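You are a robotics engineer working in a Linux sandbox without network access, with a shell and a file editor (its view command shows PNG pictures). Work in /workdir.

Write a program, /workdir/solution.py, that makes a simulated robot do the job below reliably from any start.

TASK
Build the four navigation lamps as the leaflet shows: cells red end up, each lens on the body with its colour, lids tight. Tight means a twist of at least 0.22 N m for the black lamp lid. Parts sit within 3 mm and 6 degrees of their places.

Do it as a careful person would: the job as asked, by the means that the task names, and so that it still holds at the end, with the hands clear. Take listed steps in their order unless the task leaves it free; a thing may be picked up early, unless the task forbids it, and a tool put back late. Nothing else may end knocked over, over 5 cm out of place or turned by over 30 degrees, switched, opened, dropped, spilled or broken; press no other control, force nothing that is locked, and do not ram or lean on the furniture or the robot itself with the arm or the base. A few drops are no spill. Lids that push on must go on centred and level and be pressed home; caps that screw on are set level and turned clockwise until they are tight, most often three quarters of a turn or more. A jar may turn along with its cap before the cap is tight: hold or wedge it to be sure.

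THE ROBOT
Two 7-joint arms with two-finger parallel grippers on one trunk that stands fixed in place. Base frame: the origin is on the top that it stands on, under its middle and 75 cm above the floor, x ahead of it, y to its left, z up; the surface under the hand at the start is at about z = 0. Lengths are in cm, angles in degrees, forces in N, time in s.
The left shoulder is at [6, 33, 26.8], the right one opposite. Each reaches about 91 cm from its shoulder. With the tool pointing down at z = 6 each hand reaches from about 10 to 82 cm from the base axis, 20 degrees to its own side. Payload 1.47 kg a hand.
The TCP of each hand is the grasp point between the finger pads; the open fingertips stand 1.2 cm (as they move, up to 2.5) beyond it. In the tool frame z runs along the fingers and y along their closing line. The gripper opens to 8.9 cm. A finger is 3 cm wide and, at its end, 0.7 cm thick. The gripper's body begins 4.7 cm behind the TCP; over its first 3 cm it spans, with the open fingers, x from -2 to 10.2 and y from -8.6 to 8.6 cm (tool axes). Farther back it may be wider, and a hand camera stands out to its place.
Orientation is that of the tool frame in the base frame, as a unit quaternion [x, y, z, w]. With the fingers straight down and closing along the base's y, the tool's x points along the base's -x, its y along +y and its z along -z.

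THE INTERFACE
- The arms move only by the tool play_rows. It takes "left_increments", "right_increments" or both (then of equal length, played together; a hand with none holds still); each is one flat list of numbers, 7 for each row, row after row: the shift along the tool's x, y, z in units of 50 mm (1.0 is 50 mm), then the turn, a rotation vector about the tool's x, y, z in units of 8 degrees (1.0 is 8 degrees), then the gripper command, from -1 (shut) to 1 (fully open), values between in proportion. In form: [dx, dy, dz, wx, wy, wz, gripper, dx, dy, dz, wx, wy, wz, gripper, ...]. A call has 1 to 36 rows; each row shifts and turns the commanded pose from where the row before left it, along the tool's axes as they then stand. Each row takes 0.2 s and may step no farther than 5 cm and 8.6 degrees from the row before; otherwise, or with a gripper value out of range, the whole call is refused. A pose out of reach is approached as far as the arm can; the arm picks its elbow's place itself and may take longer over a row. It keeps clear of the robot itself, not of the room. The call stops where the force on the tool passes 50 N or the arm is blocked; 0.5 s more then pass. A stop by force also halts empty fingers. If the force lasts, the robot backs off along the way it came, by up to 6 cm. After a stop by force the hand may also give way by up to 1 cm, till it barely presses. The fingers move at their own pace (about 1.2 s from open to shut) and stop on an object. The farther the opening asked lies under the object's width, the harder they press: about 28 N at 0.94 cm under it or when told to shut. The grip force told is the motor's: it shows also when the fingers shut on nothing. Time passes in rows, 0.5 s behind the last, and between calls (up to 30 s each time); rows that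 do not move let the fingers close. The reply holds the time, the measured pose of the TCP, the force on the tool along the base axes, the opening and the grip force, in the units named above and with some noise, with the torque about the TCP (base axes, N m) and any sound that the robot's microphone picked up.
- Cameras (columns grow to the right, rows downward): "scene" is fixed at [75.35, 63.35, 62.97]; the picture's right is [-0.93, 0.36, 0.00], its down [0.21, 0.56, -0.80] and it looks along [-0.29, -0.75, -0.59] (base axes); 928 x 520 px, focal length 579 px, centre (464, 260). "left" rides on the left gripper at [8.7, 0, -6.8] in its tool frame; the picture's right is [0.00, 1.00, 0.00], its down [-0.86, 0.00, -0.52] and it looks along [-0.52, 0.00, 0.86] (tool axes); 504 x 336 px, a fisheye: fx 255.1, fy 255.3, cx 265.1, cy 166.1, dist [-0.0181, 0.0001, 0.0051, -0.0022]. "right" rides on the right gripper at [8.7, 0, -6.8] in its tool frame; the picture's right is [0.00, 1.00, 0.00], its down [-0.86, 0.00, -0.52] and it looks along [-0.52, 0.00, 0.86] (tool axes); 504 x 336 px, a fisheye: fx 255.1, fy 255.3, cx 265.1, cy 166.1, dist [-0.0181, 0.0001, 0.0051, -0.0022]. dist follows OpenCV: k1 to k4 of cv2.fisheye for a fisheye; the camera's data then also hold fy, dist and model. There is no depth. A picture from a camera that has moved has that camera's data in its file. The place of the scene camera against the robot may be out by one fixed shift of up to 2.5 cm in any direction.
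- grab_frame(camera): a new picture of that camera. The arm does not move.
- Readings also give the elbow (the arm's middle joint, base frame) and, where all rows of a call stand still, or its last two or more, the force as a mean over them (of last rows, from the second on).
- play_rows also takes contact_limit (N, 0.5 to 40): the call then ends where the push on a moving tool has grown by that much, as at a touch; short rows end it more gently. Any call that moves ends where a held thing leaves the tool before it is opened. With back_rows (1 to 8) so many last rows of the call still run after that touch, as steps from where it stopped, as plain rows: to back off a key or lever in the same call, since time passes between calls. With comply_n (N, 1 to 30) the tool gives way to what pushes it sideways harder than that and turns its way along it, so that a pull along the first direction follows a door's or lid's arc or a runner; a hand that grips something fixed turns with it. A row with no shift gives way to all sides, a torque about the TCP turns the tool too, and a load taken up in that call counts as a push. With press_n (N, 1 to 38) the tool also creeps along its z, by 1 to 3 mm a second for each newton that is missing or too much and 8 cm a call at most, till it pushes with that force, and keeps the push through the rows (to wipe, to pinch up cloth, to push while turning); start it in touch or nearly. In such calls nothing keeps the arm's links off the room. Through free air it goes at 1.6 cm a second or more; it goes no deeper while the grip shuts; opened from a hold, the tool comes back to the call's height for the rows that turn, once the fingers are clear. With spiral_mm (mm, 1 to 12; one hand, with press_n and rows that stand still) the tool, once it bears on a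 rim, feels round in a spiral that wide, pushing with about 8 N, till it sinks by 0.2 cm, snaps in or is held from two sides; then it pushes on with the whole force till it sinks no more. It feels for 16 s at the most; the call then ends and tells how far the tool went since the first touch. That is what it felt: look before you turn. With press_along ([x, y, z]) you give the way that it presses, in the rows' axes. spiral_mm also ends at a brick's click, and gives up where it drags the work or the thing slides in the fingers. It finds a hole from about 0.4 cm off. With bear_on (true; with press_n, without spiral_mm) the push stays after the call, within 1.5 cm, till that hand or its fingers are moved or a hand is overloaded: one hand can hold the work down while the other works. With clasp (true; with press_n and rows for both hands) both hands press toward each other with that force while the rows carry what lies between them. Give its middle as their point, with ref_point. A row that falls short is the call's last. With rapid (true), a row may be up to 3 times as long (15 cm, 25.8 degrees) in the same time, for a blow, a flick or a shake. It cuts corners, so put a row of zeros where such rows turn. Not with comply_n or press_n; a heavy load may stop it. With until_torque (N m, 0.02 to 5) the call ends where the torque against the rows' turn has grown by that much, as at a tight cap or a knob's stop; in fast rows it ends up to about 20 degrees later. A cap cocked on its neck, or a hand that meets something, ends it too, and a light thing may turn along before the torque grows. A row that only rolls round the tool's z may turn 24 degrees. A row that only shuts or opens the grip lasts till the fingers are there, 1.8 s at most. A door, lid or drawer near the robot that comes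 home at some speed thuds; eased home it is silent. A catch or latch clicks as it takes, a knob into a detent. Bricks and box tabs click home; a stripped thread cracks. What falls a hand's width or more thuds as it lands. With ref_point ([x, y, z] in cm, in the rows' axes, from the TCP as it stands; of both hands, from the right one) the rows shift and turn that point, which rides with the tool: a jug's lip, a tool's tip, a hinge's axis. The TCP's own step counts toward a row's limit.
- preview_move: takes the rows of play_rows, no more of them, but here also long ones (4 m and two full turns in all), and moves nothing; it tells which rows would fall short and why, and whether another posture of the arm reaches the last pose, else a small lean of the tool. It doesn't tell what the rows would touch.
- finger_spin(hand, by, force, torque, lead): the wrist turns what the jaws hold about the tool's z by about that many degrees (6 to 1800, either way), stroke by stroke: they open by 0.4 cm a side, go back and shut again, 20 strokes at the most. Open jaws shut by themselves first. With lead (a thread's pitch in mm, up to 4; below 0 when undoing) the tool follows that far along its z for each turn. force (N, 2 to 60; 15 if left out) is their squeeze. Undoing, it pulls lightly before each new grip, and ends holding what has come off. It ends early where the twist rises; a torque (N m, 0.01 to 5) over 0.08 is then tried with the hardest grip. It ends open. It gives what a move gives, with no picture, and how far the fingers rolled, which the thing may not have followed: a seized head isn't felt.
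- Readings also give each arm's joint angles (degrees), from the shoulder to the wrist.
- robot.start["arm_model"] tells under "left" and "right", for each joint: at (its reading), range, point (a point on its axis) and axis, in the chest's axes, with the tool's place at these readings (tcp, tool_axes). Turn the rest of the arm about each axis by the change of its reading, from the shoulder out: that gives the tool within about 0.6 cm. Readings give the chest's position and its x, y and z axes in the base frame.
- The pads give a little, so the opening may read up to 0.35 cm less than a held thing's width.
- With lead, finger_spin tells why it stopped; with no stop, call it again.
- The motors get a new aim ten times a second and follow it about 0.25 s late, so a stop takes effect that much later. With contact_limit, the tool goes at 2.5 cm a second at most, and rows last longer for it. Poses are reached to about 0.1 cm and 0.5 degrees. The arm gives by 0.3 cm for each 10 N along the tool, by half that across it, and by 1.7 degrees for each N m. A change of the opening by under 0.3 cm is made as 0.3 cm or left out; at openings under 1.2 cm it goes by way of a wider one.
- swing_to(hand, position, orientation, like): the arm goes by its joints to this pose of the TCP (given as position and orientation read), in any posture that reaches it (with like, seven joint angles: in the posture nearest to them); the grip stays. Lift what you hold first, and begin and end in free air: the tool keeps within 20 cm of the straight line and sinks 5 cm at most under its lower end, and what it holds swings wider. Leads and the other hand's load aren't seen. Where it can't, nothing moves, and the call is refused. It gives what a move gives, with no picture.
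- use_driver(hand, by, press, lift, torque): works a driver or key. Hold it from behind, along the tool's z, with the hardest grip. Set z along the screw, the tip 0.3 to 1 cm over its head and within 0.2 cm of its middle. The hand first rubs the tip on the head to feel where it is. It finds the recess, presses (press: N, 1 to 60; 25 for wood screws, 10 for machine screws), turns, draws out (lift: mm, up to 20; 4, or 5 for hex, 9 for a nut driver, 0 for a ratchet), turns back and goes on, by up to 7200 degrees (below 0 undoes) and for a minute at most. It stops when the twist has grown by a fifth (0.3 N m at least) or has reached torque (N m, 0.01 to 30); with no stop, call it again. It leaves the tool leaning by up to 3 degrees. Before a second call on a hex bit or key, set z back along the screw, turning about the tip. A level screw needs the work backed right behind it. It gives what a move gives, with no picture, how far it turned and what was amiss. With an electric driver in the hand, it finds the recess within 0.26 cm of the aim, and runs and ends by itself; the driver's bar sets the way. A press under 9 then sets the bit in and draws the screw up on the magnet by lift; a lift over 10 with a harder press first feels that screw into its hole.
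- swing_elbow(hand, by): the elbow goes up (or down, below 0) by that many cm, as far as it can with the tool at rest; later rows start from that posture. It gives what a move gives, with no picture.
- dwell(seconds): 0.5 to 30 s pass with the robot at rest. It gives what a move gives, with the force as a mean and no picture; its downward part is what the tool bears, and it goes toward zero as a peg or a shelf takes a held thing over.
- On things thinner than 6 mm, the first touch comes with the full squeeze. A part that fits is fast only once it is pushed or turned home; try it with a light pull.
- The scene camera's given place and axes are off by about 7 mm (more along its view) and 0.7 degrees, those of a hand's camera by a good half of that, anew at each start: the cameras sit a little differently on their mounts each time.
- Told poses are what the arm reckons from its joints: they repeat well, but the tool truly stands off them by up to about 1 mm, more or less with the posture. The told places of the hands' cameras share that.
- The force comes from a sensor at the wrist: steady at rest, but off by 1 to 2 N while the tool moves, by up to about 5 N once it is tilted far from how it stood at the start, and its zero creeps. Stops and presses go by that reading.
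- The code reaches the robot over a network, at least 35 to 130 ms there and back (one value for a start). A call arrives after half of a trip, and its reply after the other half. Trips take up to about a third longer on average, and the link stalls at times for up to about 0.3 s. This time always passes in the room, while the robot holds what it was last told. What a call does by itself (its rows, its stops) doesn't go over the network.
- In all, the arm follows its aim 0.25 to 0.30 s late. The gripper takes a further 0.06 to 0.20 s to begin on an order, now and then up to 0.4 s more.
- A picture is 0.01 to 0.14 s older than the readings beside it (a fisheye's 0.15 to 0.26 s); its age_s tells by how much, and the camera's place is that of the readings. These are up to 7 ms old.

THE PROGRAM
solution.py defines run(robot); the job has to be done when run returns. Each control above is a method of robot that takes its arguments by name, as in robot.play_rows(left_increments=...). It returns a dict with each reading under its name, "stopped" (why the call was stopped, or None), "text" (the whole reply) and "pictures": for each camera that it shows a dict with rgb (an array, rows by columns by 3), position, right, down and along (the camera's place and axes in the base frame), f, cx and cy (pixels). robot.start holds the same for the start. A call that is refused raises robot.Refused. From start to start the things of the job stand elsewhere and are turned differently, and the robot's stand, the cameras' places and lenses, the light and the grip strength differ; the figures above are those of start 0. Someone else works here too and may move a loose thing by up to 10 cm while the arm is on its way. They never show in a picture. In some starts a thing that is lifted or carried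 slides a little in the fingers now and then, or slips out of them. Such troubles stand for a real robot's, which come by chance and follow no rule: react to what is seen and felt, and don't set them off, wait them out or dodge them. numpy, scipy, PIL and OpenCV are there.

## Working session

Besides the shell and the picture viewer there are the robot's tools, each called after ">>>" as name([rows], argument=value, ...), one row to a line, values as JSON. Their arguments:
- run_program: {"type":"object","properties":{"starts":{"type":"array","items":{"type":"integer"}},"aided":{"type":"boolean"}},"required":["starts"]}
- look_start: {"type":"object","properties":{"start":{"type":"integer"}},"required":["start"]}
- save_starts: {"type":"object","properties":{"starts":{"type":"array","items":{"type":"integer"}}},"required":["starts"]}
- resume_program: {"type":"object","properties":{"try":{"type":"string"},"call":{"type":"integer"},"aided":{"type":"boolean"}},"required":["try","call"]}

Start 0 reads:
time_s: 0.0
left_position: [37.63, 10.7, 30.38]
left_orientation: [0.0, 1.0, 0.0, 0.0]
left_contact_force: [0.0, 0.0, 0.0]
left_wrist_torque: [0.0, 0.0, 0.0]
left_gripper_width: 8.89
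left_grip_force: 0.1
left_joint angles: [59.5, -19.3, -20.8, 122.6, -7.0, 75.6, -138.5]
left_elbow: [5.0, 38.3, 56.09]
right_position: [38.6, -25.48, 35.3]
right_orientation: [0.0, 1.0, 0.0, 0.0]
right_contact_force: [0.0, 0.0, 0.0]
right_wrist_torque: [0.0, 0.0, 0.0]
right_gripper_width: 8.89
right_grip_force: 0.1
right_joint angles: [75.1, -42.1, -40.9, 121.0, -26.1, 93.0, -139.2]
right_elbow: [4.99, -50.0, 51.2]
chest position: [-0.0, 0.01, 26.79]
chest axes: [[1.0, 0.0, 0.0], [0.0, 1.0, 0.0], [0.0, 0.0, 1.0]]
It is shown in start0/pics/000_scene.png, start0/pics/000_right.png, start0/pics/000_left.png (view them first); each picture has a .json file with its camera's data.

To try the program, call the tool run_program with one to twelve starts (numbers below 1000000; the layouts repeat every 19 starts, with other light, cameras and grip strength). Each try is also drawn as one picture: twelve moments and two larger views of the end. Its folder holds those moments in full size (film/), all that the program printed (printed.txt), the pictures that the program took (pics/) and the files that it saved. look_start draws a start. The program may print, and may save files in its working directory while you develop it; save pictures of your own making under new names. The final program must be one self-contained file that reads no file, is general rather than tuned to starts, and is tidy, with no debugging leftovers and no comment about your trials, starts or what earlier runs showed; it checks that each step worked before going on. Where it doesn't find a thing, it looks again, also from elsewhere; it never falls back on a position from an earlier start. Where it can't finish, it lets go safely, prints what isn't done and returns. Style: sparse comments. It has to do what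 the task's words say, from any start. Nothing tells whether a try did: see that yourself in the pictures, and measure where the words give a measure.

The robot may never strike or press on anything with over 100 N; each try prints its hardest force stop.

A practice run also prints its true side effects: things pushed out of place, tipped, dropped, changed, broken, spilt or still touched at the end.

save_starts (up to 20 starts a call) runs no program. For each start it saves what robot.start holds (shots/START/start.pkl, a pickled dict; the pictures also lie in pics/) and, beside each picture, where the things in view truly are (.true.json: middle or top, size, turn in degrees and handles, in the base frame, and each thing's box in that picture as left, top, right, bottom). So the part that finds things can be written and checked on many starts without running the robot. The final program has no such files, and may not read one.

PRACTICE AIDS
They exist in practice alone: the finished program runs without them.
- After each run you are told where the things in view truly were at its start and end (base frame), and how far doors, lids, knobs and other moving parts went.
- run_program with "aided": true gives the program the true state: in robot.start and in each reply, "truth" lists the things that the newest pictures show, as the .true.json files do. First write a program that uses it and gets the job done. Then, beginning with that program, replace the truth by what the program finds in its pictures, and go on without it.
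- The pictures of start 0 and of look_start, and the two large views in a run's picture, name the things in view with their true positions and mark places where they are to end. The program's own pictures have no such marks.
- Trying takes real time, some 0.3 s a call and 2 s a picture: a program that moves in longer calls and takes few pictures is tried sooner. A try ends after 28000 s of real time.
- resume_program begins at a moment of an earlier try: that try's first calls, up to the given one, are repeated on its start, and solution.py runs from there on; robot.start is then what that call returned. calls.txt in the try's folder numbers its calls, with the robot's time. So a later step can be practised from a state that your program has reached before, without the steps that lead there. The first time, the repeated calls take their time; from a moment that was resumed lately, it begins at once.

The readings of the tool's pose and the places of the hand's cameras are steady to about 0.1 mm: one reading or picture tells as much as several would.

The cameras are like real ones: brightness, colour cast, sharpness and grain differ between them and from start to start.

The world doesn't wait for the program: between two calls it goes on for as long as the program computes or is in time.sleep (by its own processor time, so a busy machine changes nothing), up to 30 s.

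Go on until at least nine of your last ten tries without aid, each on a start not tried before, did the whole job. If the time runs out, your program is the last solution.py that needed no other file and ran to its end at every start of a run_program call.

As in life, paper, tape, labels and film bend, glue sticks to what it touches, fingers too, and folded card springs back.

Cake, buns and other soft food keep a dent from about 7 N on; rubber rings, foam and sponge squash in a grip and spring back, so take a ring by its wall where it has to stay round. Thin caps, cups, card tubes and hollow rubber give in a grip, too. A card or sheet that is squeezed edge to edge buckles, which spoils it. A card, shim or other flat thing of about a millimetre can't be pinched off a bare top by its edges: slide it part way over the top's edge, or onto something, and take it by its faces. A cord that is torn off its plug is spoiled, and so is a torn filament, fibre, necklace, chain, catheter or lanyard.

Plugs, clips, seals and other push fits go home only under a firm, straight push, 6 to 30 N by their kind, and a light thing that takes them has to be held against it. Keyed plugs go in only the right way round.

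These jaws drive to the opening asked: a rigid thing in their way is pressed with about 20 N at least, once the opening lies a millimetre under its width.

```bash
cd /workdir; ls -laR . | head -50; cat start0/pics/*.json; nproc; free -g; python3 -c "import cv2,scipy,numpy;print(cv2.__version__,scipy.__version__,numpy.__version__)"
```

```text
.:
total 16
drwxr-xr-x  4 agent agent 4096 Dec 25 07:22 .
drwxr-xr-x 22 root  root  4096 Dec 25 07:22 ..
drwxr-xr-x  2 agent agent 4096 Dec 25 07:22 pics
drwxr-xr-x  3 agent agent 4096 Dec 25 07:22 start0

./pics:
total 8
drwxr-xr-x 2 agent agent 4096 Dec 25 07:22 .
drwxr-xr-x 4 agent agent 4096 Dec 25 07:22 ..

./start0:
total 12
drwxr-xr-x 3 agent agent 4096 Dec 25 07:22 .
drwxr-xr-x 4 agent agent 4096 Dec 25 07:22 ..
drwxr-xr-x 2 agent agent 4096 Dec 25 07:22 pics

./start0/pics:
total 1176
drwxr-xr-x 2 agent agent   4096 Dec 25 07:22 .
drwxr-xr-x 3 agent agent   4096 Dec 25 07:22 ..
-rw-r--r-- 1 agent agent    268 Jan  1  1970 000_left.json
-rw-r--r-- 1 agent agent 257107 Jan  1  1970 000_left.png
-rw-r--r-- 1 agent agent    269 Jan  1  1970 000_right.json
-rw-r--r-- 1 agent agent 245240 Jan  1  1970 000_right.png
-rw-r--r-- 1 agent agent    195 Jan  1  1970 000_scene.json
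-rw-r--r-- 1 agent agent 676780 Jan  1  1970 000_scene.png
{"position": [28.98, 10.78, 37.14], "right": [-0.0014, 1.0, -0.0008], "down": [0.8562, 0.0017, 0.5168], "along": [0.5168, -0.0, -0.8562], "f": 255.1, "cx": 265.1, "cy": 166.1, "fy": 255.3, "dist": [-0.0181, 0.0001, 0.0051, -0.0022], "model": "fisheye", "age_s": 0.229}{"position": [30.01, -25.49, 42.03], "right": [-0.0027, 1.0, -0.0003], "down": [0.856, 0.0024, 0.5169], "along": [0.5169, 0.0011, -0.856], "f": 255.1, "cx": 265.1, "cy": 166.1, "fy": 255.3, "dist": [-0.0181, 0.0001, 0.0051, -0.0022], "model": "fisheye", "age_s": 0.223}{"position": [75.35, 63.35, 62.97], "right": [-0.9344, 0.3561, 0.0], "down": [0.2116, 0.5553, -0.8043], "along": [-0.2864, -0.7516, -0.5942], "f": 579.3, "cx": 464.0, "cy": 260.0, "age_s": 0.038}2
               total        used        free      shared  buff/cache   available
Mem:               3           0           3           0           0           3
Swap:              0           0           0
4.12.0 1.16.1 2.3.5
```

View /workdir/start0/pics/000_scene.png

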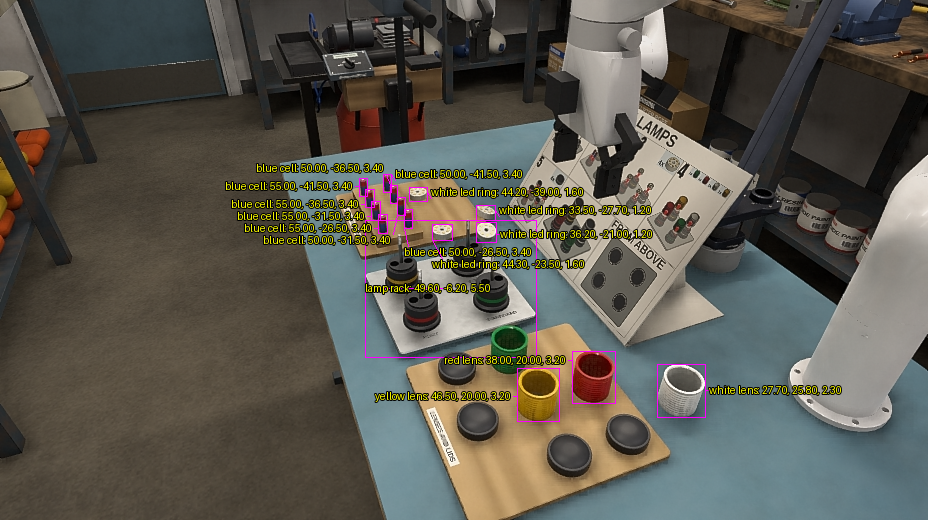

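View /workdir/start0/pics/000_left.png

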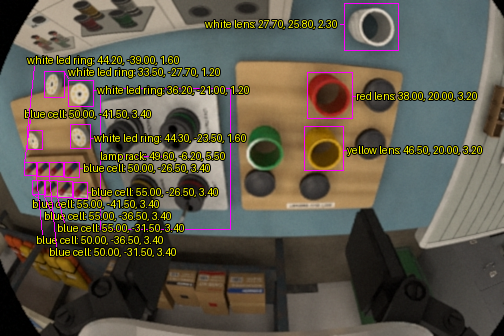

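View /workdir/start0/pics/000_right.png

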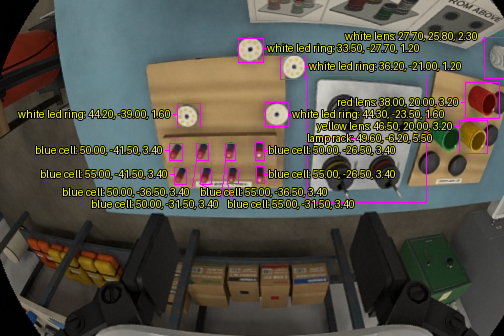

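>>> save_starts(starts=[0,1,2,3,4,5,6,7,8,9,10,11,12,13,14,15,16,17,18])

```text
shots/0: start.pkl, pics/000_scene.true.json, pics/000_right.true.json, pics/000_left.true.json
shots/1: start.pkl, pics/000_scene.true.json, pics/000_right.true.json, pics/000_left.true.json
shots/2: start.pkl, pics/000_scene.true.json, pics/000_right.true.json, pics/000_left.true.json
shots/3: start.pkl, pics/000_scene.true.json, pics/000_right.true.json, pics/000_left.true.json
shots/4: start.pkl, pics/000_scene.true.json, pics/000_right.true.json, pics/000_left.true.json
shots/5: start.pkl, pics/000_scene.true.json, pics/000_right.true.json, pics/000_left.true.json
shots/6: start.pkl, pics/000_scene.true.json, pics/000_right.true.json, pics/000_left.true.json
shots/7: start.pkl, pics/000_scene.true.json, pics/000_right.true.json, pics/000_left.true.json
shots/8: start.pkl, pics/000_scene.true.json, pics/000_right.true.json, pics/000_left.true.json
shots/9: start.pkl, pics/000_scene.true.json, pics/000_right.true.json, pics/000_left.true.json
shots/10: start.pkl, pics/000_scene.true.json, pics/000_right.true.json, pics/000_left.true.json
shots/11: start.pkl, pics/000_scene.true.json, pics/000_right.true.json, pics/000_left.true.json
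shots/12: start.pkl, pics/000_scene.true.json, pics/000_right.true.json, pics/000_left.true.json
shots/13: start.pkl, pics/000_scene.true.json, pics/000_right.true.json, pics/000_left.true.json
shots/14: start.pkl, pics/000_scene.true.json, pics/000_right.true.json, pics/000_left.true.json
shots/15: start.pkl, pics/000_scene.true.json, pics/000_right.true.json, pics/000_left.true.json
shots/16: start.pkl, pics/000_scene.true.json, pics/000_right.true.json, pics/000_left.true.json
shots/17: start.pkl, pics/000_scene.true.json, pics/000_right.true.json, pics/000_left.true.json
shots/18: start.pkl, pics/000_scene.true.json, pics/000_right.true.json, pics/000_left.true.json
```

```bash
cd /workdir; ls shots/0 shots/0/pics; cat shots/0/pics/000_scene.true.json; echo; python3 -c "
import pickle
d=pickle.load(open('shots/0/start.pkl','rb'))
for k,v in d.items():
    if k!='pictures': print(k,':',v)
for k,v in d['pictures'].items(): print(k,{a:(b if a!='rgb' else b.shape) for a,b in v.items()})
"
```

```text
shots/0:
pics
start.pkl

shots/0/pics:
000_left.json
000_left.png
000_left.true.json
000_right.json
000_right.png
000_right.true.json
000_scene.json
000_scene.png
000_scene.true.json
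{"time_s": 0.0, "things": [{"name": "lamp rack", "centre": [49.6, -6.2, 5.5], "size": [23.0, 21.0, 11.0], "yaw": -179.0, "tilt": 0, "foot_top_z": [0.0, 11.0], "box": [365, 220, 536, 357]}, {"name": "blue cell", "centre": [55.0, -41.5, 3.4], "size": [1.4, 1.4, 5.0], "yaw": 90.0, "tilt": 0, "foot_top_z": [0.9, 5.9], "box": [359, 178, 367, 196]}, {"name": "blue cell", "centre": [55.0, -36.5, 3.4], "size": [1.4, 1.4, 5.0], "yaw": 90.0, "tilt": 0, "foot_top_z": [0.9, 5.9], "box": [365, 189, 374, 207]}, {"name": "blue cell", "centre": [55.0, -31.5, 3.4], "size": [1.4, 1.4, 5.0], "yaw": 90.0, "tilt": 0, "foot_top_z": [0.9, 5.9], "box": [371, 201, 380, 220]}, {"name": "blue cell", "centre": [55.0, -26.5, 3.4], "size": [1.4, 1.4, 5.0], "yaw": 90.0, "tilt": 0, "foot_top_z": [0.9, 5.9], "box": [378, 214, 387, 233]}, {"name": "blue cell", "centre": [50.0, -41.5, 3.4], "size": [1.4, 1.4, 5.0], "yaw": 90.0, "tilt": 0, "foot_top_z": [0.9, 5.9], "box": [383, 174, 391, 192]}, {"name": "blue cell", "centre": [50.0, -36.5, 3.4], "size": [1.4, 1.4, 5.0], "yaw": 90.0, "tilt": 0, "foot_top_z": [0.9, 5.9], "box": [390, 185, 397, 203]}, {"name": "blue cell", "centre": [50.0, -31.5, 3.4], "size": [1.4, 1.4, 5.0], "yaw": 90.0, "tilt": 0, "foot_top_z": [0.9, 5.9], "box": [397, 197, 405, 215]}, {"name": "blue cell", "centre": [50.0, -26.5, 3.4], "size": [1.4, 1.4, 5.0], "yaw": 90.0, "tilt": 0, "foot_top_z": [0.9, 5.9], "box": [404, 209, 412, 228]}, {"name": "white led ring", "centre": [44.2, -39.0, 1.6], "size": [3.8, 3.8, 1.3], "yaw": 90.0, "tilt": 0, "foot_top_z": [0.9, 2.2], "box": [409, 187, 427, 201]}, {"name": "white led ring", "centre": [44.3, -23.5, 1.6], "size": [3.8, 3.8, 1.3], "yaw": -142.0, "tilt": 0, "foot_top_z": [0.9, 2.2], "box": [432, 224, 452, 240]}, {"name": "white led ring", "centre":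 [33.5, -27.7, 1.2], "size": [3.8, 3.8, 1.3], "yaw": 97.0, "tilt": 19, "foot_top_z": [-0.1, 2.6], "box": [476, 205, 495, 220]}, {"name": "white led ring", "centre": [36.2, -21.0, 1.2], "size": [3.8, 3.8, 1.3], "yaw": 167.0, "tilt": 19, "foot_top_z": [-0.2, 2.6], "box": [476, 222, 496, 242]}, {"name": "yellow lens", "centre": [46.5, 20.0, 3.2], "size": [5.2, 5.2, 4.6], "yaw": 90.0, "tilt": 0, "foot_top_z": [0.9, 5.5], "box": [517, 368, 559, 421]}, {"name": "white lens", "centre": [27.7, 25.8, 2.3], "size": [5.2, 5.2, 4.6], "yaw": -89.0, "tilt": 0, "foot_top_z": [0.0, 4.6], "box": [657, 364, 705, 417]}, {"name": "red lens", "centre": [38.0, 20.0, 3.2], "size": [5.2, 5.2, 4.6], "yaw": 90.0, "tilt": 0, "foot_top_z": [0.9, 5.5], "box": [572, 351, 615, 403]}]}
stopped : None
text : time_s: 0.0
left_position: [37.63, 10.7, 30.38]
left_orientation: [0.0, 1.0, 0.0, 0.0]
left_contact_force: [0.0, 0.0, 0.0]
left_wrist_torque: [0.0, 0.0, 0.0]
left_gripper_width: 8.89
left_grip_force: 0.1
left_joint angles: [59.5, -19.3, -20.8, 122.6, -7.0, 75.6, -138.5]
left_elbow: [5.0, 38.3, 56.09]
right_position: [38.6, -25.48, 35.3]
right_orientation: [0.0, 1.0, 0.0, 0.0]
right_contact_force: [0.0, 0.0, 0.0]
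right_wrist_torque: [0.0, 0.0, 0.0]
right_gripper_width: 8.89
right_grip_force: 0.1
right_joint angles: [75.1, -42.1, -40.9, 121.0, -26.1, 93.0, -139.2]
right_elbow: [4.99, -50.0, 51.2]
chest position: [-0.0, 0.01, 26.79]
chest axes: [[1.0, 0.0, 0.0], [0.0, 1.0, 0.0], [0.0, 0.0, 1.0]]
time_s : 0.0
left_position : [37.63, 10.7, 30.38]
left_orientation : [0.0, 1.0, 0.0, 0.0]
left_contact_force : [0.0, 0.0, 0.0]
left_wrist_torque : [0.0, 0.0, 0.0]
left_gripper_width : 8.89
left_grip_force : 0.1
left_joint angles : [59.5, -19.3, -20.8, 122.6, -7.0, 75.6, -138.5]
left_elbow : [5.0, 38.3, 56.09]
right_position : [38.6, -25.48, 35.3]
right_orientation : [0.0, 1.0, 0.0, 0.0]
right_contact_force : [0.0, 0.0, 0.0]
right_wrist_torque : [0.0, 0.0, 0.0]
right_gripper_width : 8.89
right_grip_force : 0.1
right_joint angles : [75.1, -42.1, -40.9, 121.0, -26.1, 93.0, -139.2]
right_elbow : [4.99, -50.0, 51.2]
chest position : [-0.0, 0.01, 26.79]
chest axes : [[1.0, 0.0, 0.0], [0.0, 1.0, 0.0], [0.0, 0.0, 1.0]]
arm_model : {'left': {'at': [59.52, -19.3, -20.83, 122.57, -6.96, 75.64, -138.53], 'range': [[-175.0, 175.0], [-116.0, 118.0], [-175.0, 175.0], [-3.0, 181.0], [-175.0, 175.0], [-95.0, 178.0], [-175.0, 175.0]], 'point': [[6.0, 33.0, 0.0], [6.0, 33.0, 0.0], [1.09, 41.35, 27.66], [5.04, 38.3, 29.28], [31.95, 15.76, 28.25], [31.95, 15.76, 28.25], [37.64, 10.72, 18.55]], 'axis': [[0.0, 0.0, -1.0], [0.8618, 0.5072, 0.0], [0.1677, -0.2849, -0.9438], [0.6353, 0.7633, -0.1176], [-0.7256, 0.642, 0.2477], [0.6627, 0.7489, -0.0002], [-0.0001, 0.0003, 1.0]], 'slides': [False, False, False, False, False, False, False], 'tcp': [37.64, 10.71, 3.57], 'tool_axes': [[-1.0, 0.0006, -0.0001], [0.0006, 1.0, -0.0003], [0.0001, -0.0003, -1.0]]}, 'right': {'at': [75.06, -42.12, -40.89, 120.97, -26.09, 93.02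, -139.19], 'range': [[-175.0, 175.0], [-116.0, 118.0], [-175.0, 175.0], [-3.0, 181.0], [-175.0, 175.0], [-95.0, 178.0], [-175.0, 175.0]], 'point': [[6.0, -33.0, 0.0], [6.0, -33.0, 0.0], [0.93, -51.99, 21.74], [5.01, -50.03, 24.4], [32.83, -30.47, 33.17], [32.83, -30.47, 33.17], [38.58, -25.5, 23.47]], 'axis': [[0.0, 0.0, 1.0], [-0.9662, 0.2578, 0.0], [-0.1729, -0.648, 0.7417], [-0.6052, 0.664, 0.439], [0.7553, 0.6533, 0.053], [-0.6542, 0.7563, -0.0002], [0.0004, 0.0001, -1.0]], 'slides': [False, False, False, False, False, False, False], 'tcp': [38.59, -25.5, 8.49], 'tool_axes': [[-1.0, -0.0008, -0.0004], [-0.0008, 1.0, 0.0001], [0.0004, 0.0001, -1.0]]}}
scene {'position': array([75.35, 63.35, 62.97]), 'right': array([-0.9344,  0.3561,  0.    ]), 'down': array([ 0.2116,  0.5553, -0.8043]), 'along': array([-0.2864, -0.7516, -0.5942]), 'f': 579.3, 'cx': 464.0, 'cy': 260.0, 'age_s': 0.038, 'rgb': (520, 928, 3)}
right {'position': array([ 30.01, -25.49,  42.03]), 'right': array([-2.7e-03,  1.0e+00, -3.0e-04]), 'down': array([0.856 , 0.0024, 0.5169]), 'along': array([ 0.5169,  0.0011, -0.856 ]), 'f': 255.1, 'cx': 265.1, 'cy': 166.1, 'fy': 255.3, 'dist': array([-0.0181,  0.0001,  0.0051, -0.0022]), 'model': 'fisheye', 'age_s': 0.223, 'rgb': (336, 504, 3)}
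left {'position': array([28.98, 10.78, 37.14]), 'right': array([-1.4e-03,  1.0e+00, -8.0e-04]), 'down': array([0.8562, 0.0017, 0.5168]), 'along': array([ 0.5168, -0.    , -0.8562]), 'f': 255.1, 'cx': 265.1, 'cy': 166.1, 'fy': 255.3, 'dist': array([-0.0181,  0.0001,  0.0051, -0.0022]), 'model': 'fisheye', 'age_s': 0.229, 'rgb': (336, 504, 3)}
```

View /workdir/shots/0/pics/000_scene.png

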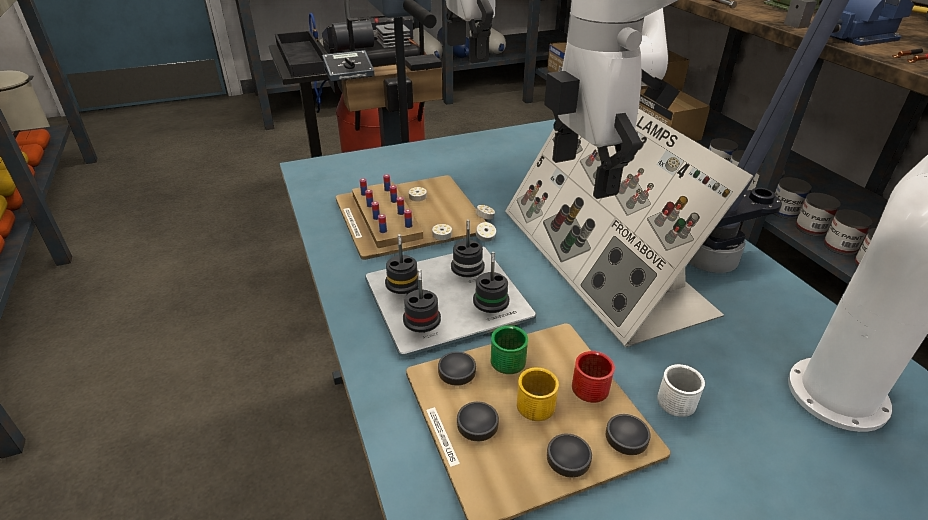

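```bash
cd /workdir; mkdir -p v; cat > mont.py <<'E'
import cv2,numpy as np,sys
def mont(ims,cols):
    h=max(i.shape[0] for i in ims);w=max(i.shape[1] for i in ims)
    rows=(len(ims)+cols-1)//cols
    o=np.zeros((rows*h,cols*w,3),np.uint8)
    for k,i in enumerate(ims): o[(k//cols)*h:(k//cols)*h+i.shape[0],(k%cols)*w:(k%cols)*w+i.shape[1]]=i
    return o
E
python3 -c "
from mont import *
ims=[cv2.imread(f'shots/{i}/pics/000_scene.png') for i in range(19)]
for i,m in enumerate(ims): cv2.putText(m,str(i),(10,40),0,1.4,(0,255,255),3)
cv2.imwrite('v/a.png',mont(ims[1:7],2));cv2.imwrite('v/b.png',mont(ims[7:13],2));cv2.imwrite('v/c.png',mont(ims[13:19],2))
m=cv2.imread('shots/0/pics/000_scene.png')
cv2.imwrite('v/d.png',cv2.resize(m[100:360,490:770],None,fx=5,fy=5,interpolation=cv2.INTER_CUBIC))
cv2.imwrite('v/e.png',cv2.resize(m[160:380,320:560],None,fx=6,fy=6,interpolation=cv2.INTER_CUBIC))
"
```

```text
(no output)
```

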